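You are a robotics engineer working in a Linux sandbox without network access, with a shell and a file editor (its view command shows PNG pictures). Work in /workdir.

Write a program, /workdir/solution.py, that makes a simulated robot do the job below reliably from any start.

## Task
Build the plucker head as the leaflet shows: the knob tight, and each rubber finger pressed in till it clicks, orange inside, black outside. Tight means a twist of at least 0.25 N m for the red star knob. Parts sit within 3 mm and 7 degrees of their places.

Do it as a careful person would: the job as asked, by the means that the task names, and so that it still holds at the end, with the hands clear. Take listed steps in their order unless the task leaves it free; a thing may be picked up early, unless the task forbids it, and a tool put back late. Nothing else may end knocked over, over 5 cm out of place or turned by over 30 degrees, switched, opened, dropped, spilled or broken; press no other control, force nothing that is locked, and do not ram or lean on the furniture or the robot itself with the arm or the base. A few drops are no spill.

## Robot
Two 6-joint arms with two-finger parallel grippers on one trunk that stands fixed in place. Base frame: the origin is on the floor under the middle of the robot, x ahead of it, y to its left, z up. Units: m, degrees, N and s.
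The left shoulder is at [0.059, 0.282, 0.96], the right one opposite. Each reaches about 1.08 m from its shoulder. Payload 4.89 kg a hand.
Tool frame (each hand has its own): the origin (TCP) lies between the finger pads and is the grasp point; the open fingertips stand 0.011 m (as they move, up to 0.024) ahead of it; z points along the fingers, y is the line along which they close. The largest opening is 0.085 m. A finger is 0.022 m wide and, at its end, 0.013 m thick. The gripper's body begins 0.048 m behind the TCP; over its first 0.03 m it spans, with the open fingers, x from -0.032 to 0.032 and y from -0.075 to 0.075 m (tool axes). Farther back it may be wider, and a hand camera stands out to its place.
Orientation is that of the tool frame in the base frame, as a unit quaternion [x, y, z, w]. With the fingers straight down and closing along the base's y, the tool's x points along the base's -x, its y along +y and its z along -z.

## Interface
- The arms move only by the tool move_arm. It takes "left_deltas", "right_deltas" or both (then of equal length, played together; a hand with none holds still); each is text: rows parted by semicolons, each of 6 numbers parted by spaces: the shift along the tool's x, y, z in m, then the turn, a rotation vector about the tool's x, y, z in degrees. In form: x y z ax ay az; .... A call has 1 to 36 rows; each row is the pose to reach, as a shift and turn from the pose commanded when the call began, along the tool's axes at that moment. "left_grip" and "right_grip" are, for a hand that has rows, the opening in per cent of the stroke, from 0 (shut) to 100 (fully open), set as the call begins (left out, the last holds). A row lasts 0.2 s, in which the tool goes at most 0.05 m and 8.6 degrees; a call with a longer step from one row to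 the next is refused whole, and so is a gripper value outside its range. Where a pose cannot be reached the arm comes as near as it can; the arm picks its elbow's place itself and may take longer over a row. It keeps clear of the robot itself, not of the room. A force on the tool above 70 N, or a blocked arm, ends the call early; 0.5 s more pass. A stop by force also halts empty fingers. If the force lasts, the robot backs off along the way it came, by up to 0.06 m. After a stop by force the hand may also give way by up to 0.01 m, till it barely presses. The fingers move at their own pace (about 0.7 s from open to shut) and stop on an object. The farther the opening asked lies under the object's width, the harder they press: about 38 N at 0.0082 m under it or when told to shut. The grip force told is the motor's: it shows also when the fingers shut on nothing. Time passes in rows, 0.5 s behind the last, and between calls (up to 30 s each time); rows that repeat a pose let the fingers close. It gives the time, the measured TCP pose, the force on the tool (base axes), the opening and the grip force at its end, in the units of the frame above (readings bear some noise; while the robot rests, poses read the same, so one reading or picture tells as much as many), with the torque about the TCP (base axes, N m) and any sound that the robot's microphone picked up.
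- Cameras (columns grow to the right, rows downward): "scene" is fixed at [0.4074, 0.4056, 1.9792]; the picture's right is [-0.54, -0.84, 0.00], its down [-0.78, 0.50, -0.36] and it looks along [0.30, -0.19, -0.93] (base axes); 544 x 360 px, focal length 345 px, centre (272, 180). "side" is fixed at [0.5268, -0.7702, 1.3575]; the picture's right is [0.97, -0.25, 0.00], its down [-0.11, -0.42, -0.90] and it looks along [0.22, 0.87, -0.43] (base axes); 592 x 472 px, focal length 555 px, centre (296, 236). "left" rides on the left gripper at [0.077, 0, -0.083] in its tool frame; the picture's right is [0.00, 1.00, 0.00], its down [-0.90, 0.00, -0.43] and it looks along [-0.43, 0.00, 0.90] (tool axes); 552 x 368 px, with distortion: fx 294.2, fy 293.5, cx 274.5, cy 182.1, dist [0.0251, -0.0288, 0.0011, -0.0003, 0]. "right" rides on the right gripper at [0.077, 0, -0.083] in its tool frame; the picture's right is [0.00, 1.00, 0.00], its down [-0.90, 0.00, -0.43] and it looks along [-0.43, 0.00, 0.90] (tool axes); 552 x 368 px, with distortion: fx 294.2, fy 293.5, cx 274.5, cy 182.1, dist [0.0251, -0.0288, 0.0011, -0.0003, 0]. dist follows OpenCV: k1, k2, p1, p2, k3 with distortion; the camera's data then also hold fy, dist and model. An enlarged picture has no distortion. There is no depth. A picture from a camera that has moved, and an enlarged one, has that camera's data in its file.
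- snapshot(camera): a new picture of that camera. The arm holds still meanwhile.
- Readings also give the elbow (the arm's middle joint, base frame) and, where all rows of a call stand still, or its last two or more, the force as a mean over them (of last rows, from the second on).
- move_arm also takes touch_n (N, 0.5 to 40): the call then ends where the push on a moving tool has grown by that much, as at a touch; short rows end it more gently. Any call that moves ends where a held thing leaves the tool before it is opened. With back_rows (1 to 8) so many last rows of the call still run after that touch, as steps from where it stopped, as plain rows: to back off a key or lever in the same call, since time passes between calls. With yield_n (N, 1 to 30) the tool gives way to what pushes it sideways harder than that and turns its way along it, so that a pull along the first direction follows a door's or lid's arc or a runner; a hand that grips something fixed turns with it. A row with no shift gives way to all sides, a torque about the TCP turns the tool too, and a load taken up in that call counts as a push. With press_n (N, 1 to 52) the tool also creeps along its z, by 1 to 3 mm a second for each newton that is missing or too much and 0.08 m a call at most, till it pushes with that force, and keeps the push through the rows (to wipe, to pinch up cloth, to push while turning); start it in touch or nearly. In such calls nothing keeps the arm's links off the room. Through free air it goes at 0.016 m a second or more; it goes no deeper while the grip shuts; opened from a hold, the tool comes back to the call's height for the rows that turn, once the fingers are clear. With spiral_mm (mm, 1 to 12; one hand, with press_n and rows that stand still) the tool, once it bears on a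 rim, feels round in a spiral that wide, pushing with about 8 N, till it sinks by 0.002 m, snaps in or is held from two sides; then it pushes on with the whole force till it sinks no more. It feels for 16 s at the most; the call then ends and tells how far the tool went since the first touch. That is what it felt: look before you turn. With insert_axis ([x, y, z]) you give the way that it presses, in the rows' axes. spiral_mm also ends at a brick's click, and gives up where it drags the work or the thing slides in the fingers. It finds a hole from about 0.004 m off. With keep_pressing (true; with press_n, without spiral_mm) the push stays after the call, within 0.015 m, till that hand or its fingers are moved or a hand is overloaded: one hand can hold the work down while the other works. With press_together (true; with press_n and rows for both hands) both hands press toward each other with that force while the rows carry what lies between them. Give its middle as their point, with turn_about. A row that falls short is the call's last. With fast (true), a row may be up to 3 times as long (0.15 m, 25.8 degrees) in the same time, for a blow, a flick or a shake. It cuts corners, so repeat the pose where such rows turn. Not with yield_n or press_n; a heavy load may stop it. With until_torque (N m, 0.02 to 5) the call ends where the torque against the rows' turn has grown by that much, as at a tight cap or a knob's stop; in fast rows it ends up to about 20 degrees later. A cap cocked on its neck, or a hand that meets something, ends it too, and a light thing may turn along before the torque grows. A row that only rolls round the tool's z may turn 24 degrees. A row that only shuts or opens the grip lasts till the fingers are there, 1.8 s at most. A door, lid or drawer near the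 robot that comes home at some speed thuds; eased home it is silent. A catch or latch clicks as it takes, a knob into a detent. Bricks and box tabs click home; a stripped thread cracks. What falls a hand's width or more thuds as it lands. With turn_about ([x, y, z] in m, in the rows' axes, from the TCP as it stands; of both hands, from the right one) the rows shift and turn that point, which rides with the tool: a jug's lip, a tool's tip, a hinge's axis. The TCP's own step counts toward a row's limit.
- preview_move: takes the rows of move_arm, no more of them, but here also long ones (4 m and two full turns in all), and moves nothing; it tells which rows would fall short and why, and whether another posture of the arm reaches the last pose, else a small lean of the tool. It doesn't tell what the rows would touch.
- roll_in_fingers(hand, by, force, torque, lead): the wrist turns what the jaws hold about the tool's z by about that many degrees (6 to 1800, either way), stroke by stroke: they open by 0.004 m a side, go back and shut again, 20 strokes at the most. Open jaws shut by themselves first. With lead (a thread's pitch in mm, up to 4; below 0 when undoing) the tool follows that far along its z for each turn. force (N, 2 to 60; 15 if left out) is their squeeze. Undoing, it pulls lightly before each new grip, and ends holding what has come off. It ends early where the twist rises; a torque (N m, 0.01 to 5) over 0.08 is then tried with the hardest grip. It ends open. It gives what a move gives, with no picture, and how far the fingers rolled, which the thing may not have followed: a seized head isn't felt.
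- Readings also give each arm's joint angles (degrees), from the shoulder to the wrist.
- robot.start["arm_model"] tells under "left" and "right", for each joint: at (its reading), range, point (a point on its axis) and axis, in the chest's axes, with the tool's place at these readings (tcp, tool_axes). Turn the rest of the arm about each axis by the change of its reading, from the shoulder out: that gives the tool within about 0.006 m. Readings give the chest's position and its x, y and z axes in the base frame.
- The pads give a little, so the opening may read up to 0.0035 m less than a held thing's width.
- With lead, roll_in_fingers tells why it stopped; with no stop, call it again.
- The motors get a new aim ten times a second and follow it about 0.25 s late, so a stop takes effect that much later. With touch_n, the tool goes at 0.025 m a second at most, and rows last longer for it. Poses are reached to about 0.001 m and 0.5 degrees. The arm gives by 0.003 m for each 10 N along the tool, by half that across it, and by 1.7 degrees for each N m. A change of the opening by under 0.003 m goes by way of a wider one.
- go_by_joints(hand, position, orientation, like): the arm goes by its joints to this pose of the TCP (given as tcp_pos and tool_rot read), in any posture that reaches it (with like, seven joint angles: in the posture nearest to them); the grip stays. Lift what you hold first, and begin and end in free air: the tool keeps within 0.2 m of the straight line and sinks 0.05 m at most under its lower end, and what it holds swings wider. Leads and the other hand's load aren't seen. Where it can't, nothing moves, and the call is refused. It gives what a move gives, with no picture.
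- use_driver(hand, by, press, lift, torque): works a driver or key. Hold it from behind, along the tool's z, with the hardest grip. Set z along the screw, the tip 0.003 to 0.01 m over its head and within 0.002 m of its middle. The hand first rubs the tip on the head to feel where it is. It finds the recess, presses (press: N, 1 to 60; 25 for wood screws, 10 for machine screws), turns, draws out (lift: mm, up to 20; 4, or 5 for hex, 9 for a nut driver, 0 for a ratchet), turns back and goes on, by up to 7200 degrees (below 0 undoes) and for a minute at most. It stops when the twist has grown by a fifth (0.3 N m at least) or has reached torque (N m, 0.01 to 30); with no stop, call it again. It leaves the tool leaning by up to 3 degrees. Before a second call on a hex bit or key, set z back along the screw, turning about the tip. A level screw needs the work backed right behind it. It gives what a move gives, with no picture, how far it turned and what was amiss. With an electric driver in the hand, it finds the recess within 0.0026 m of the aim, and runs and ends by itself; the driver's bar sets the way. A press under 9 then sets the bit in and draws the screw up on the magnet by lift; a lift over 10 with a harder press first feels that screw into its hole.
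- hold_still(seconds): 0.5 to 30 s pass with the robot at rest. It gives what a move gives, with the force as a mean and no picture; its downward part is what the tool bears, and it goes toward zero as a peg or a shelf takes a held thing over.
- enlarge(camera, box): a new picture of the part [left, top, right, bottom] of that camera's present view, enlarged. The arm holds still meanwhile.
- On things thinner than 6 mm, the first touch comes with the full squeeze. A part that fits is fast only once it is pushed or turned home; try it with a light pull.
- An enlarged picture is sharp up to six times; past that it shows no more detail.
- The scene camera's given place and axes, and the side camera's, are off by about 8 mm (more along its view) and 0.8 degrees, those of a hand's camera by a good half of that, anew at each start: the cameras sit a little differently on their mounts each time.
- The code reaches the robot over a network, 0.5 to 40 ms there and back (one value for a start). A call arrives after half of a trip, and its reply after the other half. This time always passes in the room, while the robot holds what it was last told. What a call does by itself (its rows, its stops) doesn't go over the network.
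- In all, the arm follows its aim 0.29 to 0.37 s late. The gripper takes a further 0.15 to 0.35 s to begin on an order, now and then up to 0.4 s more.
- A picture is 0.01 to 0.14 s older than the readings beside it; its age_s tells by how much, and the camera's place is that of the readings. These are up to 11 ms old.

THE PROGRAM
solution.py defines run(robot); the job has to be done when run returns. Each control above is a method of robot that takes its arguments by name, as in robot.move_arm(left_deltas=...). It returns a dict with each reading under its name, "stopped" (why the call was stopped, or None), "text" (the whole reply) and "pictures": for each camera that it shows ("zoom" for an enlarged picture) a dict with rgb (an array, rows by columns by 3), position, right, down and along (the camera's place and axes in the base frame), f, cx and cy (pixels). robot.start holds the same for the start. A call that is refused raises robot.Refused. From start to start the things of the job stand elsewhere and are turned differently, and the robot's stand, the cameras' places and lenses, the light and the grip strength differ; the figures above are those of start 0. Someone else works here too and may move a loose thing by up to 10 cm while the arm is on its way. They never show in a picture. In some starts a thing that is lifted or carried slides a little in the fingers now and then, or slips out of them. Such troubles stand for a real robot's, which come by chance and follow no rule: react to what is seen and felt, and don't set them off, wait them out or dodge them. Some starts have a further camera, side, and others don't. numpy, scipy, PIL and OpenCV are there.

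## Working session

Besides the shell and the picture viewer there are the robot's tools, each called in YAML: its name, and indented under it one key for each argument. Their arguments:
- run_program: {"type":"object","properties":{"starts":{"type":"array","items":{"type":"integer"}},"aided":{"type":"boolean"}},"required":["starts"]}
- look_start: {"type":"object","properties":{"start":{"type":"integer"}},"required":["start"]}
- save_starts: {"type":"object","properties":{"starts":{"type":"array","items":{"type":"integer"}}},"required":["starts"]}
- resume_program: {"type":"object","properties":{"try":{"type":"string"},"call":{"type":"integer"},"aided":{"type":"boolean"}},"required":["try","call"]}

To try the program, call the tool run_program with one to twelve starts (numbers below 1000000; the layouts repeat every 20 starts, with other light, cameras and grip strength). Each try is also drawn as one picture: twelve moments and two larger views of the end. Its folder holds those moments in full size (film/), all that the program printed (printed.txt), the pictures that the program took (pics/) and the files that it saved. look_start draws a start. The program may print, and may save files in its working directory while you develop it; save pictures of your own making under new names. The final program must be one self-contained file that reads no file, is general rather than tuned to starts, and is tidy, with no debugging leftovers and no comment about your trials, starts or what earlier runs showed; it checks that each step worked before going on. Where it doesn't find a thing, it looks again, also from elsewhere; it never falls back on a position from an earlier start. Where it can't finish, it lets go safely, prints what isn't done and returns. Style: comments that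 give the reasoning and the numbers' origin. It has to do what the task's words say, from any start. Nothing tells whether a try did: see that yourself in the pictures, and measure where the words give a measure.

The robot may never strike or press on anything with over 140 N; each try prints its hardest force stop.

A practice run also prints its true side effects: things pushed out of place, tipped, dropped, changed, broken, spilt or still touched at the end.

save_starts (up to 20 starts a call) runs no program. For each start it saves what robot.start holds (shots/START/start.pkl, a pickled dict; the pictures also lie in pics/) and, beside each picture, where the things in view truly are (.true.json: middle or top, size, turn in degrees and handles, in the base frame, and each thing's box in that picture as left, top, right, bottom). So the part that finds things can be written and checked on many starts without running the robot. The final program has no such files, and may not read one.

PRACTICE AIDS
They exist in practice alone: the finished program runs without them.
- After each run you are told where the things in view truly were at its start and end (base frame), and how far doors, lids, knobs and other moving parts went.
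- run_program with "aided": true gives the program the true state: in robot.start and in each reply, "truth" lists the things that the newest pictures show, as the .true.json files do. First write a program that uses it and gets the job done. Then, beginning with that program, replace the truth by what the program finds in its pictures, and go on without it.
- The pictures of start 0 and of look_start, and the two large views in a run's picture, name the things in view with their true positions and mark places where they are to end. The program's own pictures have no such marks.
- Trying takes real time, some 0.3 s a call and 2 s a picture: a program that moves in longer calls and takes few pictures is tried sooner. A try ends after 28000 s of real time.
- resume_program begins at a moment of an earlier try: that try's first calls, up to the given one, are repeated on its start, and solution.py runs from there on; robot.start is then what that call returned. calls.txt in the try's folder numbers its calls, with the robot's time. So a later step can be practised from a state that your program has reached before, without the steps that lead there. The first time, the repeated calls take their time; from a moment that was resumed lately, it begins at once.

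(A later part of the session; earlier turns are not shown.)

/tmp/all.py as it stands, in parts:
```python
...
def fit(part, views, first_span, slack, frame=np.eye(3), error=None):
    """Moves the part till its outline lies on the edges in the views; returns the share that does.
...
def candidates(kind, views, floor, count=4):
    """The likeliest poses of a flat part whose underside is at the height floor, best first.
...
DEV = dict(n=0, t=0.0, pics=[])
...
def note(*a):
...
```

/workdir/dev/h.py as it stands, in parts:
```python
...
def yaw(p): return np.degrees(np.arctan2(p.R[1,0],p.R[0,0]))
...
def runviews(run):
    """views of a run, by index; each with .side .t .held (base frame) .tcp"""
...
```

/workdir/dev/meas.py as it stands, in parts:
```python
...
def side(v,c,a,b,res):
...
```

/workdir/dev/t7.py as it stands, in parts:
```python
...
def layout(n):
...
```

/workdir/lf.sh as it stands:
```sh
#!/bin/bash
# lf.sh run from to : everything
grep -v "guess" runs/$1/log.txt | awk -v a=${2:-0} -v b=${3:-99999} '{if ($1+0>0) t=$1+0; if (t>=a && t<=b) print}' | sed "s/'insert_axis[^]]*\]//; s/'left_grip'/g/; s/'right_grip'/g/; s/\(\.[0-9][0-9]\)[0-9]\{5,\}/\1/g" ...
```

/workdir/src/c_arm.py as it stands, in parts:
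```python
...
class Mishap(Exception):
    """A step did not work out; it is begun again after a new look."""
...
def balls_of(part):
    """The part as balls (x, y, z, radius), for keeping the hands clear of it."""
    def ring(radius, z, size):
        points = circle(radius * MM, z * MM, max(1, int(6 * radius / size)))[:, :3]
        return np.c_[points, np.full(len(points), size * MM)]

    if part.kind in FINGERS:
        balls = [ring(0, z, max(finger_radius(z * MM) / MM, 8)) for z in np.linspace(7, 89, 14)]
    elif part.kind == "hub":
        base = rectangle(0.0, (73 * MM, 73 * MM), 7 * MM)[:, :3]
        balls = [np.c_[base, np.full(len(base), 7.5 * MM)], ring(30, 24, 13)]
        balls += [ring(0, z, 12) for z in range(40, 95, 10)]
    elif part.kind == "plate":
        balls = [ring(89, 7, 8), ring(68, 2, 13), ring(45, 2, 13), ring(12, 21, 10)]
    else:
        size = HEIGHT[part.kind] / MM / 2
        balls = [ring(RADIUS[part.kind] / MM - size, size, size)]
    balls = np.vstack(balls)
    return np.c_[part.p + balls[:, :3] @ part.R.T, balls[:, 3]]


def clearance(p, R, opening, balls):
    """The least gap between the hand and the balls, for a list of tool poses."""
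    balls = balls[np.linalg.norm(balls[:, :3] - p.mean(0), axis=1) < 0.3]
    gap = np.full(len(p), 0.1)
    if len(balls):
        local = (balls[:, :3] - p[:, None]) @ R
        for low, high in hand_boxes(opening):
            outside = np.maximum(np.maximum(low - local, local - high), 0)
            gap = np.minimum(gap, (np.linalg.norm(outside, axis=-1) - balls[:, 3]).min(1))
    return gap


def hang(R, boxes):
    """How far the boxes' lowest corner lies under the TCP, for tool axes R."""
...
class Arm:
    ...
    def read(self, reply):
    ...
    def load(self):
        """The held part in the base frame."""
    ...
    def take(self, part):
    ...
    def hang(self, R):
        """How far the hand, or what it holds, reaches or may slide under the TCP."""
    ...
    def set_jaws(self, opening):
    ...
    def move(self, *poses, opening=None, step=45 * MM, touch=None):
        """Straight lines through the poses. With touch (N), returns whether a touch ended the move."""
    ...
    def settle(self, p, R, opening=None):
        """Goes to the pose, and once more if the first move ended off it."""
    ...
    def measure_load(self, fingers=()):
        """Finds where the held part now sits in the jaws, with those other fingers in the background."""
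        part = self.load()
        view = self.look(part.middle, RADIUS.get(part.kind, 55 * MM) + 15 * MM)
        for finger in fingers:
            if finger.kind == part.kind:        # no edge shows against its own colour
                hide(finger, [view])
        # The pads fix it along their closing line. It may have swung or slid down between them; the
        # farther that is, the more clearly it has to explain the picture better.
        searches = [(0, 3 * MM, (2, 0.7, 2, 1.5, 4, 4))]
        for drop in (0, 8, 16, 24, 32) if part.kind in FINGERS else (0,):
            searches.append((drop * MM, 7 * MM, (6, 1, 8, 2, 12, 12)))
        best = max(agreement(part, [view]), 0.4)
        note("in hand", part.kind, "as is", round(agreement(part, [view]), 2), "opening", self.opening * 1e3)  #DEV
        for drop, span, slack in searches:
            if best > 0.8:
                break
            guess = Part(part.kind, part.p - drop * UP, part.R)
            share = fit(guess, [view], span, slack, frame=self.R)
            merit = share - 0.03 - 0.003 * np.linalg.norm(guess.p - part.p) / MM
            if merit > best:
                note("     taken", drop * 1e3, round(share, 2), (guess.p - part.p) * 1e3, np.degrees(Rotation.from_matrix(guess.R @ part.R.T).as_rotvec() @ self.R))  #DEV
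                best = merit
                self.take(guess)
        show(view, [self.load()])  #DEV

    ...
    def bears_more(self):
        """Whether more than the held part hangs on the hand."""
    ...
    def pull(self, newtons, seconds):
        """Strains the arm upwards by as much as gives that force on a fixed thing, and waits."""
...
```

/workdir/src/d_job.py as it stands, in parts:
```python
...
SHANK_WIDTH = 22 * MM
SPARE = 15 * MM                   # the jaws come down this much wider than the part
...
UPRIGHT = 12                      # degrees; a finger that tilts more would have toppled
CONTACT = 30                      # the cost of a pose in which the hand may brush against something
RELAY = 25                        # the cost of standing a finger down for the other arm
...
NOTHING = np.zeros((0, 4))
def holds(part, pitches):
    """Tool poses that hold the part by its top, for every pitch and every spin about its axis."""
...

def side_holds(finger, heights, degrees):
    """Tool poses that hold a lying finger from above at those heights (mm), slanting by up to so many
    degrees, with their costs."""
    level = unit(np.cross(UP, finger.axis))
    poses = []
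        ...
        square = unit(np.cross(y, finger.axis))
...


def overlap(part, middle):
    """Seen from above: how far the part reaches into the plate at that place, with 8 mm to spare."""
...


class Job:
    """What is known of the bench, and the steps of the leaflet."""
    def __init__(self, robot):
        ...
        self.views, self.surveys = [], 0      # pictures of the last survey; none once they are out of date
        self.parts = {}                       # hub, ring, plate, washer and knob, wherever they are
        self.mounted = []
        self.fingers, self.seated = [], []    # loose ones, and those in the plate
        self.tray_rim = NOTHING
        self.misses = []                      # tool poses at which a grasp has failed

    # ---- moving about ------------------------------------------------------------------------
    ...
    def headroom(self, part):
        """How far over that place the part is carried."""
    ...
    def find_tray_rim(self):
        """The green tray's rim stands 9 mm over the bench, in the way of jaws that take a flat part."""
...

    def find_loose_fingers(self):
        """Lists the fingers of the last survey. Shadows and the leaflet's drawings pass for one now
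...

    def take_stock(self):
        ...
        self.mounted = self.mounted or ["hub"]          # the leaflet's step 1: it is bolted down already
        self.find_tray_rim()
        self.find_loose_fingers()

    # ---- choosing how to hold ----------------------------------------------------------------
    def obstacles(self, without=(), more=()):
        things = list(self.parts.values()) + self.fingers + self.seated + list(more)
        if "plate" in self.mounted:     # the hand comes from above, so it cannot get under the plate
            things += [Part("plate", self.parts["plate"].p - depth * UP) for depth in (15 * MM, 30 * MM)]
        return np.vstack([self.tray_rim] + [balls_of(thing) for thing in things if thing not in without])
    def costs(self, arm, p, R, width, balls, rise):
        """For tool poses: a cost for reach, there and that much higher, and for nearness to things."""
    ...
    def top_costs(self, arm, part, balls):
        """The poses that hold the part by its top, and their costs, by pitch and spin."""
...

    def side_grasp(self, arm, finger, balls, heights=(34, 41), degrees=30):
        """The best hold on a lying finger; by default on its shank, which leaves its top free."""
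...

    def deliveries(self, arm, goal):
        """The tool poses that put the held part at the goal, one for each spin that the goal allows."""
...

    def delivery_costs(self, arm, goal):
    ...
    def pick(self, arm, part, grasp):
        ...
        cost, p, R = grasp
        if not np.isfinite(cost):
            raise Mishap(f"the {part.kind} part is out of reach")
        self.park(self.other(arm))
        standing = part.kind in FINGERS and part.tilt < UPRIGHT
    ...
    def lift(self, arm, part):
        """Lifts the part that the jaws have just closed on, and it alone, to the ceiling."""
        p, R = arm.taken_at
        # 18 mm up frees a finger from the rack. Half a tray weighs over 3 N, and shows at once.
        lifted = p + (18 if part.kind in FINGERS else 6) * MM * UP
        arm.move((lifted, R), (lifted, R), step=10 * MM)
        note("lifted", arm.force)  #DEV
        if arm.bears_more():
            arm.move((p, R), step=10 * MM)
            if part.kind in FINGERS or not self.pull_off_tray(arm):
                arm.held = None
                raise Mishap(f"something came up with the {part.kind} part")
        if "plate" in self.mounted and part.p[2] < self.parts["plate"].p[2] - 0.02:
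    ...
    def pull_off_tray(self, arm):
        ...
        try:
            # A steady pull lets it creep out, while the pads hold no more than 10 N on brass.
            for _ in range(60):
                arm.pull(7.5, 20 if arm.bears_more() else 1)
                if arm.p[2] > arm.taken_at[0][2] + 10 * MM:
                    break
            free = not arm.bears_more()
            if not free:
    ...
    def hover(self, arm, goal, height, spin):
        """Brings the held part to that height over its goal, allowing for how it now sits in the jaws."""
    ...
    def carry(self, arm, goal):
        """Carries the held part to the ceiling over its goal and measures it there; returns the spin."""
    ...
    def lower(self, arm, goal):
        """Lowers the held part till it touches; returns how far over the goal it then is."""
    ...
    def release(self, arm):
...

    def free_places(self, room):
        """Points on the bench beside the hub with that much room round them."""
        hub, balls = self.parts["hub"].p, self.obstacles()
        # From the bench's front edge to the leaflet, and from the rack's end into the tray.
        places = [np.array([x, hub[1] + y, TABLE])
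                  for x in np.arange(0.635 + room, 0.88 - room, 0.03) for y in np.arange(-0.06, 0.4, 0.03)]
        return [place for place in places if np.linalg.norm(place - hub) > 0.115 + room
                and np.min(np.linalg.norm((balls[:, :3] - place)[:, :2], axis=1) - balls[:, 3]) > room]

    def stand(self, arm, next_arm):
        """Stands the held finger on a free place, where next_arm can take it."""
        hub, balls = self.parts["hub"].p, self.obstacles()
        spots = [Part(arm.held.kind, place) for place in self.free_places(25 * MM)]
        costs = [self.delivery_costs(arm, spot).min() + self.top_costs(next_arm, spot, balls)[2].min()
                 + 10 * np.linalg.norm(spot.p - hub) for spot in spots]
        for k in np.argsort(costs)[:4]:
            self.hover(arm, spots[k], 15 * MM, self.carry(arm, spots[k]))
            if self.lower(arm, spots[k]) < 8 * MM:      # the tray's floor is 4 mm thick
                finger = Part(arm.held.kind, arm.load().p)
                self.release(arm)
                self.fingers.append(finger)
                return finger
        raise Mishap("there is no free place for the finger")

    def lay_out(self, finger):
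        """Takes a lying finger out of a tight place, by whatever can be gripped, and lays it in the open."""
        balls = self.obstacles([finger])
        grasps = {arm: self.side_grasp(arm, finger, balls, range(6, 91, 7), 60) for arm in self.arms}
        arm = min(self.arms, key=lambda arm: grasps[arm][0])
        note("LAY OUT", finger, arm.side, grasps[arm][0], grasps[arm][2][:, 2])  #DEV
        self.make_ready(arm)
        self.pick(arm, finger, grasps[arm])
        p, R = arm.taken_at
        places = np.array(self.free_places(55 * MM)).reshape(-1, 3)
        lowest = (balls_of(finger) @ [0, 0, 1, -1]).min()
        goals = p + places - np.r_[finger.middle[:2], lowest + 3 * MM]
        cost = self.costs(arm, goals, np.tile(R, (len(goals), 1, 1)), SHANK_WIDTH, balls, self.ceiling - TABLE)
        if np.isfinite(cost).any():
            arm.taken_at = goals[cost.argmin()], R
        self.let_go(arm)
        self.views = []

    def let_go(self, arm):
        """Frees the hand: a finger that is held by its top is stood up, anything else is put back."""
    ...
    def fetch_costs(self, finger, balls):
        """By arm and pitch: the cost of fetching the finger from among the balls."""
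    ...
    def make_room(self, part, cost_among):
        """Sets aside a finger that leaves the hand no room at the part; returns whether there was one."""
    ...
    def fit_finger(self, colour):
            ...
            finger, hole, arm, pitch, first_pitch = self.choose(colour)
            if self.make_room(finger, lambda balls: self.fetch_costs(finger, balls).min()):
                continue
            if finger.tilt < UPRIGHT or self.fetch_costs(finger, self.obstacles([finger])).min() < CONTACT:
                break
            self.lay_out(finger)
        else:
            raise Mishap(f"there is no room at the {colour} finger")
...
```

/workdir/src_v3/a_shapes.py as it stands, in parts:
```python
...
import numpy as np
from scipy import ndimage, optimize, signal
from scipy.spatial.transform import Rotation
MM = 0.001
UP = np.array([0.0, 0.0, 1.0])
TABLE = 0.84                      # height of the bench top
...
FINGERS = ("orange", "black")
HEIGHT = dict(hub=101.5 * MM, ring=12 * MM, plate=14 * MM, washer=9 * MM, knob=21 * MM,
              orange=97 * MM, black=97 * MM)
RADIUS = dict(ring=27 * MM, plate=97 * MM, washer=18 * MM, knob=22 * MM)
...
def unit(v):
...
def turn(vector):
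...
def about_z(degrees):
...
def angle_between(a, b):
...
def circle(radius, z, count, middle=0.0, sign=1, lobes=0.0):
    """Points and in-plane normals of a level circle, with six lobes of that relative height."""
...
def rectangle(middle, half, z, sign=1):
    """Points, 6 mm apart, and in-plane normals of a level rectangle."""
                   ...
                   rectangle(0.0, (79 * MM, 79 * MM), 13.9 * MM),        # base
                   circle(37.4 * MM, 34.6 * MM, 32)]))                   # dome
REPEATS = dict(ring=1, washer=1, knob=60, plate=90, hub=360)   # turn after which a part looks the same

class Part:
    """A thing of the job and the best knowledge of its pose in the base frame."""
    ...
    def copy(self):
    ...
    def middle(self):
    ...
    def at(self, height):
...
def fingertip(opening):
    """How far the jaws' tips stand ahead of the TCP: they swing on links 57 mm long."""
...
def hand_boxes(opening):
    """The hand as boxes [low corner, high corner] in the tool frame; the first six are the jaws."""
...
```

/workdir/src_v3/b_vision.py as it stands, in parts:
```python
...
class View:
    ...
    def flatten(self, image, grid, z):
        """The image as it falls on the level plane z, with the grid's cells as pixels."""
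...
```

```bash
cd /workdir && cat > dev/slides.py <<'E'
import glob,re,sys
for f in sorted(glob.glob('/workdir/runs/*/log.txt')):
    run=f.split('/')[-2]
    if int(run[:3])<int(sys.argv[1]): continue
    held={};n=0;out=[]
    for l in open(f):
        m=re.match(r"\s*([\d.]+)\s+\. ([lr]) n=(\d+) (.*?)p=\[(.*?)\].*o=([\d.]+) (.*)",l)
        if not m: continue
        t,s,rows,opt,p,o,rest=m.groups();o=float(o);z=float(p.split()[2])
        if "grip': 0.0}" in opt and rows=='1':
            held[s]=[o,z,0] if o>8 else None;n+=1;continue
        if 'grip' in opt or 'roll' in opt: held[s]=None;continue
        h=held.get(s)
        if h:
            h[2]+=1
            if abs(o-h[0])>0.65 and 'press' not in opt:
                out.append("   t=%s %s call#%d after shut, o %.1f->%.1f dz %.0f"%(t,s,h[2],h[0],o,z-h[1]))
            h[0]=o
            if o<8: held[s]=None
    if out: print(run,n,'grips');print('\n'.join(out[:6]))
E
python3 dev/slides.py 12
```

```text
014_start41 3 grips
   t=145.3 l call#2 after shut, o 38.5->41.5 dz 122
   t=148.9 l call#3 after shut, o 41.5->0.1 dz 128
015_start43 7 grips
   t=80.2 l call#6 after shut, o 54.3->52.2 dz 49
015_start46 7 grips
   t=348.9 l call#1 after shut, o 36.7->34.9 dz 16
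   t=431.2 l call#1 after shut, o 36.3->35.2 dz 15
015_start48 7 grips
   t=405.7 l call#1 after shut, o 35.5->34.8 dz 15
017_start42 17 grips
   t=233.7 l call#6 after shut, o 35.9->34.9 dz 97
017_start45 18 grips
   t=72.3 l call#3 after shut, o 54.2->52.9 dz 124
017_start47 18 grips
   t=598.6 r call#3 after shut, o 18.3->17.6 dz 163
   t=629.5 l call#2 after shut, o 18.3->17.6 dz 162
019_start56 16 grips
   t=156.9 l call#8 after shut, o 35.7->34.7 dz 78
019_start77 11 grips
   t=477.9 l call#2 after shut, o 18.4->15.4 dz 125
   t=486.4 l call#7 after shut, o 15.4->16.6 dz 74
024_start19 4 grips
   t=122.6 l call#3 after shut, o 41.9->41.1 dz 130
   t=171.4 l call#4 after shut, o 35.8->0.3 dz 8
034_start19 10 grips
   t=492.0 l call#32 after shut, o 35.9->0.0 dz 11
   t=675.8 l call#13 after shut, o 35.6->9.2 dz 9
   t=817.5 l call#10 after shut, o 35.6->0.1 dz 8
   t=977.0 l call#12 after shut, o 35.4->16.4 dz 10
   t=978.4 l call#13 after shut, o 16.4->0.2 dz 10
   t=1097.5 l call#7 after shut, o 36.0->0.0 dz 8
034_start77 18 grips
   t=803.6 l call#1 after shut, o 18.4->16.7 dz 18
   t=805.5 l call#2 after shut, o 16.7->0.1 dz 183
```

```bash
cd /workdir && ./lf.sh 034_start19 390 494 120 | grep -v "n=2 " ; echo; ./lf.sh 034_start19 545 1100 110 | grep "pull p=\|last look\|MISH\|inspect washer\|g: 0.0} p=\[6[45]" | cut -c1-110
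```

```text
 395.3    . l n=0 pull p=[649.2 340.9 874.7] F=[ 2.8  0.5 -6.4] T=[0.01, -0.03, -0.01] o=35.9  
 416.9    . l n=0 pull p=[649.2 340.9 875.1] F=[ 3.3  0.5 -8.3] T=[-0.02, -0.07, -0.01] o=35.9  
 438.4    . l n=0 pull p=[649.2 341.1 875.4] F=[ 3.   0.4 -7.4] T=[0.0, -0.06, 0.01] o=35.9  
 460.0    . l n=0 pull p=[649.2 341.  875.8] F=[ 2.6  0.3 -6.4] T=[0.02, -0.06, -0.03] o=35.9  
 481.6    . l n=0 pull p=[649.3 340.8 876.2] F=[ 2.7  0.5 -6.2] T=[-0.01, -0.1, 0.03] o=35.9  
 492.0    . l n=0 pull p=[649.2 340.9 882. ] F=[ 2.3  0.5 -5.5] T=[-0.11, 0.15, -0.04] o=0.0 stopped (left hand): the fo

 545.7 last look left washer [652.5 342.3 848.6] tilt 1.2 yaw -0.0 0.74 [0.25 0.31 0.1 ] cost 0.90
 551.5    . l n=1 {g: 0.0} p=[651.9 341.8 873.8] F=[-0.2  0.   0.2] T=[-0.02, 0.01, 0.04] o=35.6  ['stops so f
 588.0    . l n=0 pull p=[651.5 341.5 874. ] F=[ 4.2  0.7 -5. ] T=[0.01, -0.06, 0.12] o=35.6  ['stops so far: 
 609.5    . l n=0 pull p=[651.6 341.5 874.3] F=[ 4.8  0.7 -7.4] T=[0.04, -0.12, 0.11] o=35.6  ['stops so far: 
 631.1    . l n=0 pull p=[651.6 341.9 874.6] F=[ 4.8  0.6 -7. ] T=[0.01, -0.13, 0.09] o=35.6  ['stops so far: 
 652.7    . l n=0 pull p=[651.6 341.8 874.9] F=[ 4.7  0.7 -7.2] T=[0.05, -0.14, 0.11] o=35.6  ['stops so far: 
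 674.3    . l n=0 pull p=[651.7 341.4 875.2] F=[ 4.4  0.7 -6.4] T=[-0.02, -0.17, 0.12] o=35.6  ['stops so far:
 683.6 MISHAP the washer part left the left hand
 705.6 inspect washer [649.5 338.7 848.6] tilt 1.8 yaw 0.3 0.80
 730.0 last look left washer [649.1 338.9 848.7] tilt 1.6 yaw 0.4 0.80 [-0.41  0.18  0.14] cost 1.70
 735.8    . l n=1 {g: 0.0} p=[647.9 338.7 874.2] F=[ 0.2 -0.   0.1] T=[0.01, -0.04, -0.04] o=35.6  ['stops so 
 752.9    . l n=0 pull p=[647.9 338.7 875.3] F=[  4.5   0.9 -11. ] T=[0.03, -0.12, -0.12] o=35.6  ['stops so f
 774.4    . l n=0 pull p=[647.9 338.7 875.9] F=[ 0.  -0.2 -8.2] T=[-0.02, -0.08, -0.14] o=35.6  ['stops so far
 796.0    . l n=0 pull p=[647.9 338.7 876.2] F=[-0.3 -0.1 -5.6] T=[0.02, -0.12, -0.14] o=35.6  ['stops so far:
 817.5    . l n=0 pull p=[647.6 338.6 882.4] F=[-1.1  0.  -2.1] T=[-0.07, 0.02, 0.02] o=0.1  ['stops so far: 1
 826.8 MISHAP the washer part left the left hand
 851.2 inspect washer [650.5 338.8 848.6] tilt 2.2 yaw -0.2 0.79
 867.6 last look left washer [650.6 338.6 848.8] tilt 1.4 yaw -0.2 0.75 [ 0.09 -0.14  0.18] cost 1.80
 874.2    . l n=1 {g: 0.0} p=[649.8 338.5 875.6] F=[0.  0.2 0.3] T=[0.0, -0.01, 0.0] o=35.4  ['stops so far: 1
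 881.5    . r n=20 {g: 0.0} p=[654.7 187.5 991.9] F=[-0.3  0.1  0. ] T=[0.0, -0.03, -0.04] o=0.0  ['stops so f
 910.4    . l n=0 pull p=[650.3 338.5 876.1] F=[ 2.2  0.5 -8.2] T=[-0.01, -0.03, 0.16] o=35.4  ['stops so far:
 932.0    . l n=0 pull p=[650.  338.4 878. ] F=[ 2.2  1.3 -3. ] T=[0.03, 0.0, 0.16] o=35.4  ['stops so far: 1,
 953.5    . l n=0 pull p=[650.2 338.4 878.3] F=[ 0.4 -0.  -5.5] T=[-0.02, 0.09, 0.15] o=35.4  ['stops so far: 
 975.1    . l n=0 pull p=[649.9 338.3 878.8] F=[ 2.2  0.3 -5.5] T=[-0.01, 0.02, 0.15] o=35.4  ['stops so far: 
 977.0    . l n=0 pull p=[651.7 338.5 885.6] F=[-2.6 -0.7 -0.7] T=[0.12, -0.11, -0.04] o=16.4 stopped (left ha
 985.1 MISHAP the washer part left the left hand
1008.2 inspect washer [650.4 338.2 851.2] tilt 9.4 yaw 0.2 0.78
1031.7 last look left washer [650.3 338.5 851.3] tilt 9.5 yaw 0.4 0.72 [-0.11  0.35  0.11] cost 2.10
1037.5    . l n=1 {g: 0.0} p=[650.3 335.5 878.1] F=[-0.6 -0.1  1.3] T=[-0.03, 0.05, -0.04] o=36.0  ['stops so 
1074.6    . l n=0 pull p=[649.7 335.3 880.5] F=[ 4.   0.5 -5.1] T=[0.04, -0.08, -0.03] o=36.0  ['stops so far:
1096.1    . l n=0 pull p=[649.7 335.4 880.8] F=[ 0.4  0.  -2.8] T=[0.02, 0.0, -0.06] o=36.0  ['stops so far: 2
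```

```bash
cd /workdir && cat dev/h.py; cat dev/t10.py | head -50; ls runs/034_start17/pics | head -4; ls runs/034_start17/pics | wc -l
```

```text
import sys;sys.path.insert(0,'/workdir/dev')
from ds import *
import glob
src=''.join(open(f).read() for f in sorted(glob.glob('/workdir/src/[a-z]_*.py')))
open('/tmp/all.py','w').write(src);exec(compile(src,'/tmp/all.py','exec'))
np.set_printoptions(precision=2,suppress=True,linewidth=200)
def undist(pic):
    if 'dist' not in pic: return pic
    K=np.array([[pic['f'],0,pic['cx']-.5],[0,pic['fy'],pic['cy']-.5],[0,0,1]]);K2=K.copy();K2[1,1]=pic['f']
    m1,m2=cv2.initUndistortRectifyMap(K,np.array(pic['dist'],float),None,K2,pic['rgb'].shape[1::-1],cv2.CV_32FC1)
    q=dict(pic);q['rgb']=cv2.remap(pic['rgb'],m1,m2,cv2.INTER_CUBIC,borderMode=cv2.BORDER_REPLICATE);return q
def views(n):
    o,T=dataset(n);err=dict(left=np.zeros(6),right=np.zeros(6));V={}
    for tag,side,pic,p,R in o:
        v=View(undist(pic),p,R,0.085,err[side]);v.side=side;V.setdefault(tag,[]).append(v)
    return V,T,err
NAME=dict(hub='hub',ring='ring',plate='plate',washer='washer',knob='knob',orange='orange',black='black')
def tr(T,k): return [t for t in T if NAME[k] in t['name']]
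def overlay(v,parts,span=None,scale=1):
    im=(255*(v.rgb/255)**0.75*(0.6+0.4*v.clear[...,None])).astype(np.uint8).copy()
    im=cv2.resize(im,None,fx=scale,fy=scale)
    for p in parts:
        P,N,d=v.edges(p,span or 0.0016)
        for u,x in zip(v.project(P),d):
            c=(0,255,0) if abs(x)<0.0008 else (255,0,255)
            cv2.circle(im,tuple(np.rint(((u+.5)*scale-.5)*16).astype(int)),16,c,-1,cv2.LINE_AA,4)
    return im
def yaw(p): return np.degrees(np.arctan2(p.R[1,0],p.R[0,0]))
NOTES=[]
def note(*a): NOTES.append(' '.join(str(x) for x in a))
def runviews(run):
    """views of a run, by index; each with .side .t .held (base frame) .tcp"""
    import os
    d='/workdir/runs/'+run;L=pickle.load(open(d+'/views.pkl','rb'));F=sorted(glob.glob(d+'/pics/*_zoom.png'),key=lambda f:int(os.path.basename(f).split('_')[0]))
    assert len(F)==len(L),(len(F),len(L))
    last={}
    for side,pic,p,R,o,err,held,t in L: last[side]=err
    class Lazy(dict):
        def __missing__(s,k):
            side,pic,p,R,o,err,held,t=L[k];pic=dict(pic);pic['rgb']=np.array(Image.open(F[k]).convert('RGB'))
            v=View(pic,p,R,o,last[side].copy());v.side,v.t,v.tcp,v.opening=side,t,p,o
            v.held=held and Part(held[0],p+R@held[1],R@held[2]);s[k]=v;return v
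    V=Lazy();V.L=L;return V
import h
from h import *
from t7 import layout
import re,os,time
h.note=lambda *a:None
def one(run):
    d='/workdir/runs/'+run;n=int(run.split('start')[1]);L=layout(n%20)
    V=runviews(run);log=open(d+'/log.txt').read()
    T=[t for t in L if 'hub' in t['name']][0];hub=Part('hub',np.r_[T['centre'][:2],.84],about_z(T['yaw']))
    t0=float(re.search(r'([\d.]+) calibrate right',log).group(1))
    t1=[float(x) for x in re.findall(r'([\d.]+) fingers',log) if float(x)>t0][0]
    idx=[k for k,l in enumerate(V.L) if l[-1]<=t1+.05][-12:]
    t=time.time();F=find_fingers([V[k] for k in idx],[hub]);t=time.time()-t
    TF=tr(L,'black')+tr(L,'orange');s=f'{run} {t:.0f}s n={len(F)} '
    for f in F:
        e=min(np.linalg.norm(f.middle-q['centre']) for q in TF if f.kind in q['name'])*1e3
        if e>4 or f.share<.75 or f.tilt>3: s+=f'\n    {f.kind} {np.round(f.middle*1e3)} tilt {f.tilt:.0f} share {f.share:.2f} err {e:.0f}'
    miss=[(q['name'][:5],q['centre']) for q in TF if min([np.linalg.norm(f.middle-q['centre']) for f in F if f.kind in q['name']]+[1])>.006]
    return s+(f'\n    MISSED {miss}' if miss else '')
if __name__=='__main__':
    import multiprocessing as mp
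    runs=[os.path.basename(d) for p in sys.argv[1:] for d in sorted(glob.glob('/workdir/runs/'+p))]
    with mp.Pool(2) as P:
        for s in P.imap(one,runs): print(s)
000_left.json
000_left.png
000_right.json
000_right.png
372
```

```bash
cd /workdir/dev && cat > t12.py <<'E'
import h
from h import *
import re
h.note=lambda *a:None
def survey(run):
    d='/workdir/runs/'+run;V=runviews(run);log=open(d+'/log.txt').read()
    t0=float(re.search(r'([\d.]+) calibrate right',log).group(1))
    t1=[float(x) for x in re.findall(r'([\d.]+) fingers',log) if float(x)>t0][0]
    idx=[k for k,l in enumerate(V.L) if l[-1]<=t1+.05][-12:]
    t2=float(re.search(r'([\d.]+) calibrate left',log).group(1))
    return [V[k] for k in idx],[V[k] for k in range(6)]
if __name__=='__main__':
    ims=[]
    for run in ('034_start17','019_start58'):
        W,_=survey(run)
        class G(Grid): cell=1*MM;corner=np.array([0.55,-0.5]);shape=(520,620)
        g=G()
        st=np.array([np.where(v.flatten(v.clear,g,TABLE+.018)[...,None]>.99,v.flatten(v.rgb,g,TABLE+.018),np.nan) for v in W])
        import warnings;warnings.simplefilter('ignore')
        ims.append(np.nan_to_num(np.nanmedian(st,0)).astype(np.uint8))
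    Image.fromarray(np.hstack(ims)).save('/workdir/pics/rack.png')
E
python3 t12.py
```

```text
(no output)
```

View /workdir/pics/rack.png

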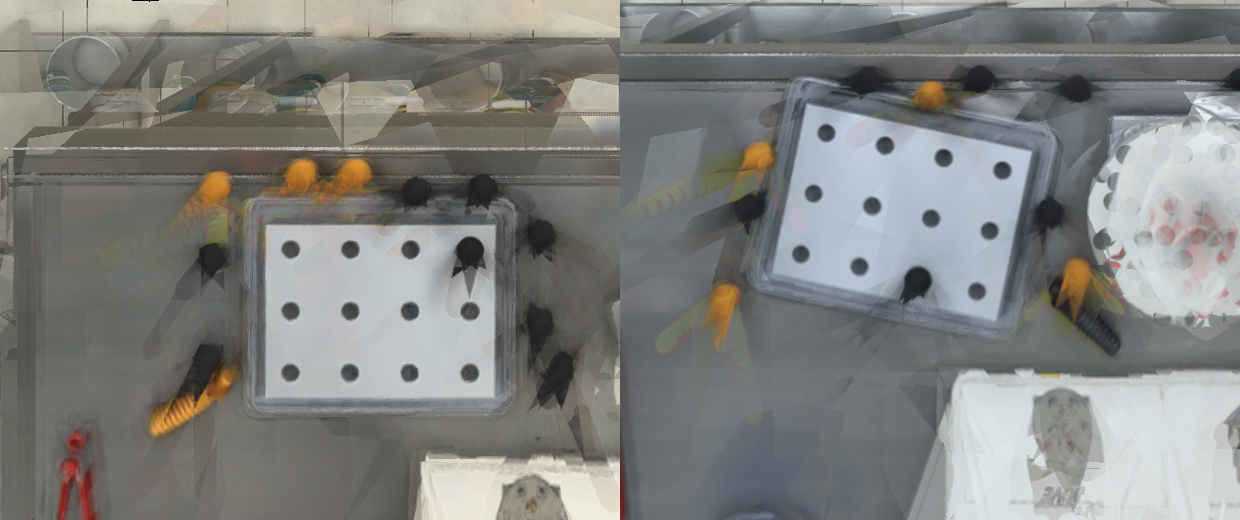

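```bash
cd /workdir/dev && cat > t13.py <<'E'
from t12 import *
import warnings;warnings.simplefilter('ignore')
W,_=survey('034_start17')
class G(Grid): cell=.5*MM;corner=np.array([0.88,-0.275]);shape=(200,240)
g=G();ims=[]
for z in (0,8,14,18,24,30,36,44):
    st=np.array([np.where(v.flatten(v.clear,g,TABLE+z*MM)[...,None]>.99,v.flatten(v.rgb,g,TABLE+z*MM),np.nan) for v in W])
    im=np.nan_to_num(np.nanmean(st,0));im=np.clip((im-70)*2,0,255).astype(np.uint8).copy();cv2.putText(im,str(z),(5,20),0,.6,(255,0,0),2);ims.append(im)
Image.fromarray(np.vstack([np.hstack(ims[:4]),np.hstack(ims[4:])])).save('/workdir/pics/rack2.png')
E
python3 t13.py
```

```text
(no output)
```

View /workdir/pics/rack2.png

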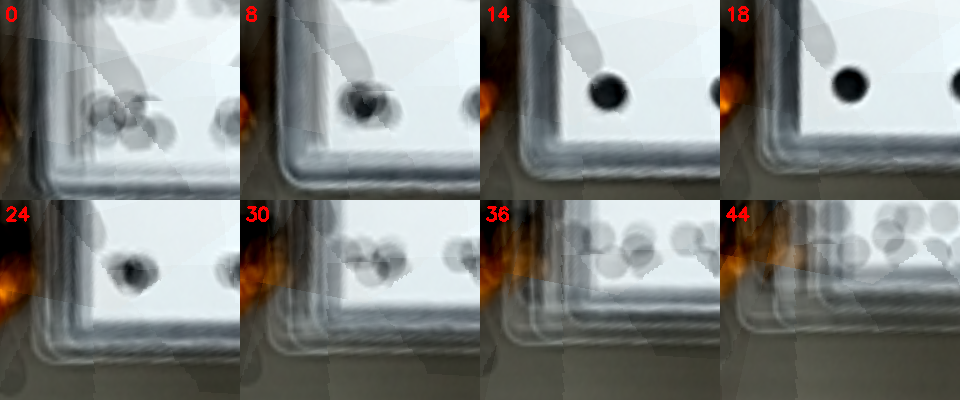

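```bash
cd /workdir && python3 - <<'E'
def edit(path,pairs):
    s=open(path).read()
    for a,b in pairs:
        if isinstance(a,tuple):
            i=s.index(a[0]);j=s.index(a[1],i);s=s[:i]+b+s[j:]
        else:
            assert s.count(a)==1,(s.count(a),a);s=s.replace(a,b)
    open(path,'w').write(s)

edit('src/a_shapes.py',[
('''              orange=97 * MM, black=97 * MM)''','''              orange=97 * MM, black=97 * MM, rack=18 * MM)'''),
('''                   circle(37.4 * MM, 34.6 * MM, 32)]))                   # dome
REPEATS = dict(ring=1, washer=1, knob=60, plate=90, hub=360)   # turn after which a part looks the same''',
'''                   circle(37.4 * MM, 34.6 * MM, 32)]),                   # dome
    rack=np.vstack([rectangle(0.0, (86.5 * MM, 114.5 * MM), 18 * MM)]
                   + [circle(8.8 * MM, 18 * MM, 16, np.array([x, y, 0]) * MM, -1)
                      for x in (-61.7, 0, 61.7) for y in (-90, -30, 30, 90)]))
REPEATS = dict(ring=1, washer=1, knob=60, plate=90, hub=360, rack=180)      # turn after which it looks the same'''),
])

edit('src/c_arm.py',[
('''    elif part.kind == "plate":
        balls = [ring(89''','''    elif part.kind == "rack":           # the rim of its tray, and its own top
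        rim = rectangle(0.0, (104 * MM, 131 * MM), 5 * MM)[::2, :3]
        top = np.array(list(itertools.product(np.linspace(-78, 78, 12), np.linspace(-106, 106, 16), [9], [9])))
        balls = [np.c_[rim, np.full(len(rim), 6 * MM)], top * MM]
    elif part.kind == "plate":
        balls = [ring(89'''),
('''def clearance(p, R, opening, balls):''','''def lowest(part):
    return (balls_of(part) @ [0, 0, 1, -1]).min()


def clearance(p, R, opening, balls):'''),
('''for drop in (0, 8, 16, 24, 32) if''','''for drop in (0, 8, 16, 24, 32, -8, -16) if'''),
('''        # The pads fix it along their closing line. It may have swung or slid down between them; the
        # farther that is, the more clearly it has to explain the picture better.''',
'''        # The pads fix it along their closing line. It may have swung or slid between them; the
        # farther that is, the more clearly it has to explain the picture better.'''),
('''            merit = share - 0.03 - 0.003 * np.linalg.norm(guess.p - part.p) / MM
''','''            merit = share - 0.03 - 0.003 * np.linalg.norm(guess.p - part.p) / MM \\
                - 0.01 * angle_between(guess.axis, part.axis)
'''),
])

edit('src/d_job.py',[
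(('def side_holds(finger, heights, degrees):','def overlap(part, middle):'),
'''def side_holds(finger):
    """Tool poses that hold a lying finger from above, with their costs. The cheap ones are on its
    shank, and leave its top free for the other hand."""
    level, floor = unit(np.cross(UP, finger.axis)), max(lowest(finger), TABLE)
    jaws = hand_boxes(SHANK_WIDTH + SPARE)[:2]
    poses = []
    for closing, tip_over, lean in itertools.product((level, -level), range(-30, 31, 15), range(-60, 61, 10)):
        y = turn(finger.axis * np.radians(tip_over)) @ closing      # tipped about the finger's axis
        square = unit(np.cross(y, finger.axis))
        z = turn(y * np.radians(lean)) @ square * -np.sign(square[2])       # leaning along it
        R = np.array([np.cross(y, z), y, z]).T
        for height in (13, 34, 41, 55, 69, 83):
            p = finger.at(height * MM) - z * (fingertip(SHANK_WIDTH) - 8 * MM)
            # Backed off as far as the open jaws need to clear what the finger lies on.
            short = max(0, floor + 2 * MM + hang(R, jaws) - p[2]) / max(-z[2], 0.1)
            covers_top = height > 41 or z @ finger.axis < -0.55
            cost = (tip_over / 10) ** 2 + (lean / 20) ** 2 + abs(height - 34) / 7 + RELAY * covers_top
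            poses.append((p - z * short, R, cost if short < (4 + abs(lean) / 10) * MM else np.inf))
    return tuple(np.array(column) for column in zip(*poses))


'''),
('''        self.parts = {}                       # hub, ring, plate, washer and knob, wherever they are
''','''        self.parts = {}                       # all but the fingers, wherever they are
'''),
('''        self.tray_rim = NOTHING
''','''        self.tray_rim = NOTHING
        self.footprints = np.zeros((0, 2))    # where things were seen to stand: between them there is bench
'''),
('''    def find_loose_fingers(self):''','''    def find_rack(self):
        """The fingers' rack matters only as a thing to keep clear of."""
        for rack in candidates("rack", self.views, TABLE, 2):
            share = fit(rack, self.views, 6 * MM, (6, 6, 2, 0.05, 0.05, 3))
            note("rack", rack, round(share, 2))  #DEV
            if share > 0.5:
                self.parts["rack"] = rack
                return

    def find_loose_fingers(self):'''),
('''        self.find_tray_rim()
        self.find_loose_fingers()
''','''        self.find_tray_rim()
        self.find_rack()
        self.find_loose_fingers()
        things = [self.parts[kind] for kind in ("hub", "rack") if kind in self.parts]
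        feet = [finger.p[None] for finger in self.fingers if finger.share > 0.75 and finger.tilt < UPRIGHT]
        self.footprints = np.vstack([self.footprints] + [
            points[:, :2] for points in [self.tray_rim, *map(balls_of, things), *feet]])
'''),
(('    def side_grasp(self, arm, finger, balls, heights','    def deliveries(self'),
'''    def side_grasp(self, arm, finger, balls):
        p, R, cost = side_holds(finger)
        cost = cost + self.costs(arm, p, R, SHANK_WIDTH, balls, self.headroom(finger))
        return cost.min(), p[cost.argmin()], R[cost.argmin()]

'''),
('''        p, R = arm.taken_at
        # 18 mm up frees''','''        (p, R), width = arm.taken_at, arm.opening
        # 18 mm up frees'''),
('''        note("lifted", arm.force)  #DEV
        if arm.bears_more():''','''        note("lifted", arm.force)  #DEV
        if part.kind in FINGERS and arm.opening < width - 1 * MM:       # it tapers by that much in 9 mm
            arm.move((p, R), step=4 * MM, touch=3)
            arm.held = None
            raise Mishap(f"the {part.kind} finger slides in the jaws")
        if arm.bears_more():'''),
('''            # A steady pull lets it creep out, while the pads hold no more than 10 N on brass.
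            for _ in range(60):
                arm.pull(7.5, 20 if arm.bears_more() else 1)
                if arm.p[2] > arm.taken_at[0][2] + 10 * MM:
                    break
''','''            # Held by its whole height, it creeps out under a steady pull; a hard one strips the pads off.
            arm.set_jaws(arm.opening + 8 * MM)
            arm.settle(arm.taken_at[0] - 3 * MM * UP, arm.taken_at[1])
            arm.set_jaws(0)
            arm.take(part)
            for _ in range(60):
                arm.pull(9, 15 if arm.bears_more() else 1)
                if arm.p[2] > arm.taken_at[0][2] + 8 * MM:
                    break
'''),
(('    def free_places(self, room):','    def let_go(self, arm):'),
'''    def free_places(self, room):
        """Points on the bench with that much room round them, and their costs: best near the hub and
        far from the bench's edge. The leaflet stands behind the hub."""
        hub, balls = self.parts["hub"].p, self.obstacles()
        x, y = np.meshgrid(hub[0] + np.arange(0.09 - room, -0.3, -0.02), hub[1] + np.arange(-0.7, 0.45, 0.02))
        places = np.c_[x.ravel(), y.ravel(), np.full(x.size, TABLE)]
        borders = spatial.ConvexHull(self.footprints).equations
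        inside = -(places[:, :2] @ borders[:, :2].T + borders[:, 2]).max(1)
        gap = (spatial.distance.cdist(places[:, :2], balls[:, :2]) - balls[:, 3]).min(1)
        away = np.linalg.norm((places - hub)[:, :2], axis=1)
        free = (inside > room - 25 * MM) & (gap > room) & (away > 0.115 + room)
        return places[free], (10 * away + 60 * np.maximum(0.1 - inside, 0))[free]

    def stand(self, arm, next_arm):
        """Stands the held finger on a free place, where next_arm can take it."""
        balls, options = self.obstacles(), []
        for place, cost in sorted(zip(*self.free_places(22 * MM)), key=lambda option: option[1]):
            if len(options) > 3 and cost > options[3][0]:       # no later place can be among the best four
                break
            spot = Part(arm.held.kind, place)
            cost += self.delivery_costs(arm, spot).min()
            if np.isfinite(cost):
                options.append((cost + min(self.top_costs(next_arm, spot, balls)[2].min(), 500), spot))
                options.sort(key=lambda option: option[0])
        for _, spot in options[:4]:
            self.hover(arm, spot, 25 * MM, self.carry(arm, spot))
            if self.lower(arm, spot) < 8 * MM:          # the tray's floor is 4 mm thick
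                finger = Part(arm.held.kind, arm.load().p)
                self.release(arm)
                self.fingers.append(finger)
                return finger
        raise Mishap("there is no free place for the finger")

    def open_place(self, arm):
        """The tool pose that lays the held finger in the open, turned as it was taken."""
        p, R = arm.taken_at
        finger = Part(arm.held.kind, p + R @ arm.held.p, R @ arm.held.R)
        places, cost = self.free_places(55 * MM)
        goals = p + places - np.r_[finger.middle[:2], lowest(finger) + 3 * MM]
        cost += self.costs(arm, goals, np.tile(R, (len(goals), 1, 1)), SHANK_WIDTH, self.obstacles(),
                           self.headroom(finger))
        return (goals[cost.argmin()] if np.isfinite(cost).any() else p), R

'''),
('''        if not np.isfinite(cost):
            raise Mishap("the hands cannot meet")
''','''        if cost > CONTACT:
            giver.taken_at = self.open_place(giver)
            raise Mishap("the second hand has no room at the finger, which is laid down for a better hold")
'''),
('''            if self.make_room(finger, lambda balls: self.fetch_costs(finger, balls).min()):
                continue
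            if finger.tilt < UPRIGHT or self.fetch_costs(finger, self.obstacles([finger])).min() < CONTACT:
                break
            self.lay_out(finger)
''','''            if not self.make_room(finger, lambda balls: self.fetch_costs(finger, balls).min()):
                break
'''),
])
edit('src/a_shapes.py',[('from scipy import ndimage, optimize, signal','from scipy import ndimage, optimize, signal, spatial')])
E
python3 build.py; grep -h "handover cost" runs/*/log.txt | cut -c1-60
cat > dev/t14.py <<'E'
from t12 import *
import time,os,types
from t7 import layout
def mkjob(run,n):
    import pickle
    st=pickle.load(open('/workdir/shots/%d/start.pkl'%(n%20),'rb'))
    job=Job(types.SimpleNamespace(start=st));L=layout(n%20)
    T=[t for t in L if 'hub' in t['name']][0];hub=Part('hub',np.r_[T['centre'][:2],.84],about_z(T['yaw']))
    job.parts=dict(hub=hub,plate=Part('plate',hub.at(.0485),hub.R));job.mounted=['hub','ring','plate','washer']
    return job,hub
def one(run):
    n=int(run.split('start')[1]);W,W0=survey(run);job,hub=mkjob(run,n);s=run
    for views in (W0,W):
        t=time.time();job.views=views;job.parts.pop('rack',None)
        c=candidates('rack',views,TABLE,2);sh=[round(fit(r,views,6*MM,(6,6,2,.05,.05,3)),2) for r in c]
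        s+=' | %s %s'%([(np.round(r.p[:2]*1e3).tolist(),round(yaw(r))) for r in c[:1]],sh)
    job.find_tray_rim();job.find_rack();job.find_loose_fingers()
    things=[job.parts[k] for k in ('hub','rack') if k in job.parts]
    feet=[f.p[None] for f in job.fingers if f.share>.75 and f.tilt<UPRIGHT]
    job.footprints=np.vstack([p[:,:2] for p in [job.tray_rim,*map(balls_of,things),*feet]])
    pickle.dump((job.parts,job.fingers,job.tray_rim,job.footprints),open('/tmp/world%02d.pkl'%(n%20),'wb'))
    return s
if __name__=='__main__':
    import multiprocessing as mp
    runs={}
    for d in sorted(glob.glob('/workdir/runs/0[1-9]*')):
        r=os.path.basename(d)
        if os.path.exists(d+'/views.pkl') and 'calibrate right' in open(d+'/log.txt').read() and int(r[:3])>=12:
            try: survey(r);runs[int(r.split('start')[1])%20]=r
            except Exception as e: pass
    with mp.Pool(2) as P:
        for s in P.imap(one,[runs[k] for k in sorted(runs)]): print(s,flush=True)
E
cd dev && sed -i 's/^open(.\/tmp\/all.py.,.w.).write(src);exec/open("\/tmp\/all.py","w").write(src);exec/' h.py && timeout 560 python3 t14.py
```

```text
1581 lines
 741.5 handover cost 0.40 [ 0.72 -0.07  1.08] [ 0.67  0.71 -
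 644.1 handover cost 0.40 [ 0.69 -0.07  1.08] [ 0.67  0.72 -
 545.9 handover cost 0.40 [ 0.7  -0.07  1.04] [ 0.67  0.72 -
 898.1 handover cost 0.80 [ 0.7  -0.06  1.08] [ 0.86  0.46 -
 663.4 handover cost 0.20 [ 0.6  -0.07  1.08] [ 0.77  0.57 -
 821.1 handover cost 0.20 [ 0.61 -0.07  1.08] [ 0.79  0.54 -
 647.5 handover cost 0.90 [ 0.75 -0.07  1.08] [ 0.74  0.66 -
1099.6 handover cost 0.20 [ 0.74 -0.07  1.08] [ 0.78  0.55 -
 651.5 handover cost 1.00 [ 0.66 -0.06  1.08] [ 0.91  0.4  -
 749.9 handover cost 1.10 [ 0.73 -0.06  1.08] [ 0.87  0.45 -
 622.1 handover cost 0.40 [ 0.66 -0.07  1.08] [ 0.7   0.7  -
 727.5 handover cost 1.00 [ 0.81 -0.07  1.08] [ 0.78  0.62 -
 598.0 handover cost 0.90 [ 0.81 -0.07  1.09] [ 0.76  0.65 -
 603.0 handover cost 0.90 [ 0.81 -0.07  1.08] [ 0.77  0.63 -
016_start41 | [([762.0, -220.0], 0)] [np.float64(0.77), np.float64(0.51)] | [([763.0, -221.0], 0)] [np.float64(0.77), np.float64(0.46)]
017_start42 | [([762.0, -169.0], 0)] [np.float64(0.9), np.float64(0.52)] | [([762.0, -169.0], 0)] [np.float64(0.9), np.float64(0.52)]
016_start43 | [([761.0, -319.0], 0)] [np.float64(0.86), np.float64(0.47)] | [([762.0, -320.0], 0)] [np.float64(0.86), np.float64(0.43)]
019_start44 | [([763.0, -121.0], 0)] [np.float64(0.82), np.float64(0.68)] | [([763.0, -121.0], 0)] [np.float64(0.81), np.float64(0.63)]
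017_start45 | [([812.0, -170.0], 0)] [np.float64(0.81), np.float64(0.48)] | [([812.0, -171.0], 0)] [np.float64(0.85), np.float64(0.49)]
016_start46 | [([762.0, -269.0], 12)] [np.float64(0.78), np.float64(0.47)] | [([763.0, -270.0], 12)] [np.float64(0.88), np.float64(0.42)]
017_start47 | [([764.0, -219.0], 0)] [np.float64(0.91), np.float64(0.52)] | [([763.0, -219.0], 0)] [np.float64(0.96), np.float64(0.47)]
017_start50 | [([775.0, -304.0], 12)] [np.float64(0.76), np.float64(0.46)] | [([775.0, -306.0], 12)] [np.float64(0.83), np.float64(0.43)]
017_start51 | [([813.0, -170.0], 0)] [np.float64(0.92), np.float64(0.51)] | [([813.0, -170.0], 0)] [np.float64(0.89), np.float64(0.51)]
019_start53 | [([813.0, -219.0], 0)] [np.float64(0.83), np.float64(0.54)] | [([813.0, -219.0], 0)] [np.float64(0.89), np.float64(0.43)]
019_start56 | [([863.0, -220.0], 0)] [np.float64(0.84), np.float64(0.55)] | [([863.0, -220.0], 0)] [np.float64(0.86), np.float64(0.57)]
034_start77 | [([861.0, -118.0], 0)] [np.float64(0.84), np.float64(0.47)] | [([861.0, -118.0], 0)] [np.float64(0.87), np.float64(0.48)]
019_start58 | [([763.0, -219.0], 168)] [np.float64(0.83), np.float64(0.46)] | [([762.0, -219.0], 168)] [np.float64(0.88), np.float64(0.47)]
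034_start59 | [([761.0, -268.0], 0)] [np.float64(0.89), np.float64(0.56)] | [([762.0, -268.0], 0)] [np.float64(0.85), np.float64(0.46)]
```

```bash
cd /workdir && sed -i 's/            if share > 0.5:\n                self.parts\["rack"\]/X/' src/d_job.py && python3 - <<'E'
s=open('/workdir/src/d_job.py').read()
s=s.replace('''            if share > 0.5:
                self.parts["rack"] = rack''','''            if share > 0.6:
                self.parts["rack"] = rack''')
open('/workdir/src/d_job.py','w').write(s)
E
cat > dev/t15.py <<'E'
from t14 import *
def world(n):
    job,hub=mkjob('',n);job.parts,job.fingers,job.tray_rim,job.footprints=pickle.load(open('/tmp/world%02d.pkl'%n,'rb'));return job
def one(n):
    job=world(n);s='%2d hub %s n=%d '%(n,np.round(job.parts['hub'].p[:2]*1e3),len(job.free_places(22*MM)[0]))
    class Stop(Exception): pass
    for arm,nxt in ((job.left,job.left),(job.right,job.right),(job.right,job.left)):
        f=Part('black',[.7,0,.84]);p,R=holds(f,[15]);arm.p,arm.R=p[0],R[0];arm.take(f)
        got=[]
        def carry(a,spot):
            got.append(spot);raise Stop
        job.carry=carry;t=time.time()
        try: job.stand(arm,nxt)
        except Stop: sp=got[0];s+='| %s>%s %s %.0f/%.0f %.0fs '%(arm.side[0],nxt.side[0],np.round(sp.p[:2]*1e3),job.delivery_costs(arm,sp).min(),job.top_costs(nxt,sp,job.obstacles())[2].min(),time.time()-t)
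        except Mishap as m: s+='| %s>%s NONE '%(arm.side[0],nxt.side[0])
    pl,c=job.free_places(55*MM);s+='| open %d ymin %s'%(len(pl),np.round(pl[:,1].min()*1e3) if len(pl) else '')
    return s
if __name__=='__main__':
    import multiprocessing as mp
    with mp.Pool(2) as P:
        for s in P.imap(one,[int(f[-6:-4]) for f in sorted(glob.glob('/tmp/world*.pkl'))]): print(s,flush=True)
E
cd dev && timeout 560 python3 t15.py
```

```text
 1 hub [730.  73.] n=90 | l>l [798. 193.] 0/0 1s | r>r [798. -47.] 0/0 3s | r>l [678. 213.] 0/0 3s | open 21 ymin 313.0
 2 hub [806. 169.] n=167 | l>l [734.  49.] 0/0 2s | r>r [734.  49.] 0/0 2s | r>l [734.  49.] 0/0 2s | open 64 ymin 349.0
 3 hub [740. -28.] n=104 | l>l [748. 112.] 0/0 1s | r>r [748. 112.] 0/0 2s | r>l [748. 112.] 0/0 3s | open 28 ymin 212.0
 4 hub [757. 173.] n=110 | l>l [825. 293.] 0/0 1s | r>r [685.  53.] 0/0 5s | r>l [685.  53.] 0/0 5s | open 28 ymin 413.0
 5 hub [779. 113.] n=83 | l>l [787. 253.] 0/0 1s | r>r [847.  -7.] 0/1 4s | r>l [847.  -7.] 0/1 4s | open 24 ymin 353.0
 6 hub [731.  80.] n=76 | l>l [759. 220.] 0/0 1s | r>r [ 799. -100.] 0/0 4s | r>l [ 799. -100.] 0/1 3s | open 21 ymin 260.0
 7 hub [790. 100.] n=142 | l>l [738. -40.] 0/0 1s | r>r [738. -40.] 0/0 1s | r>l [738. -40.] 0/0 2s | open 42 ymin 320.0
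10 hub [704. -10.] n=68 | l>l [772. 110.] 0/0 1s | r>r [772. 110.] 0/0 2s | r>l [772. 110.] 0/0 2s | open 14 ymin 210.0
11 hub [838. 138.] n=132 | l>l [786.  -2.] 0/0 1s | r>r [786.  -2.] 0/0 3s | r>l [786.  -2.] 0/0 3s | open 42 ymin 358.0
13 hub [819.  93.] n=134 | l>l [827. 233.] 0/0 1s | r>r [767. -47.] 0/0 3s | r>l [767. -47.] 0/0 3s | open 48 ymin 333.0
16 hub [840. 114.] n=88 | l>l [848. 274.] 0/0 1s | r>r [868. -26.] 2/1 3s | r>l [788. -26.] 0/0 2s | open 28 ymin 314.0
17 hub [905. 212.] n=154 | l>l [833.  92.] 0/0 1s | r>r [813.  72.] 2/1 4s | r>l [813.  72.] 2/0 4s | open 49 ymin 412.0
18 hub [747.  70.] n=86 | l>l [815. 190.] 0/0 1s | r>r [675. 190.] 0/0 3s | r>l [695. 210.] 1/0 3s | open 32 ymin 310.0
19 hub [747.  20.] n=84 | l>l [815. 140.] 0/0 1s | r>r [735. 160.] 0/1 2s | r>l [735. 160.] 0/0 3s | open 28 ymin 260.0
```

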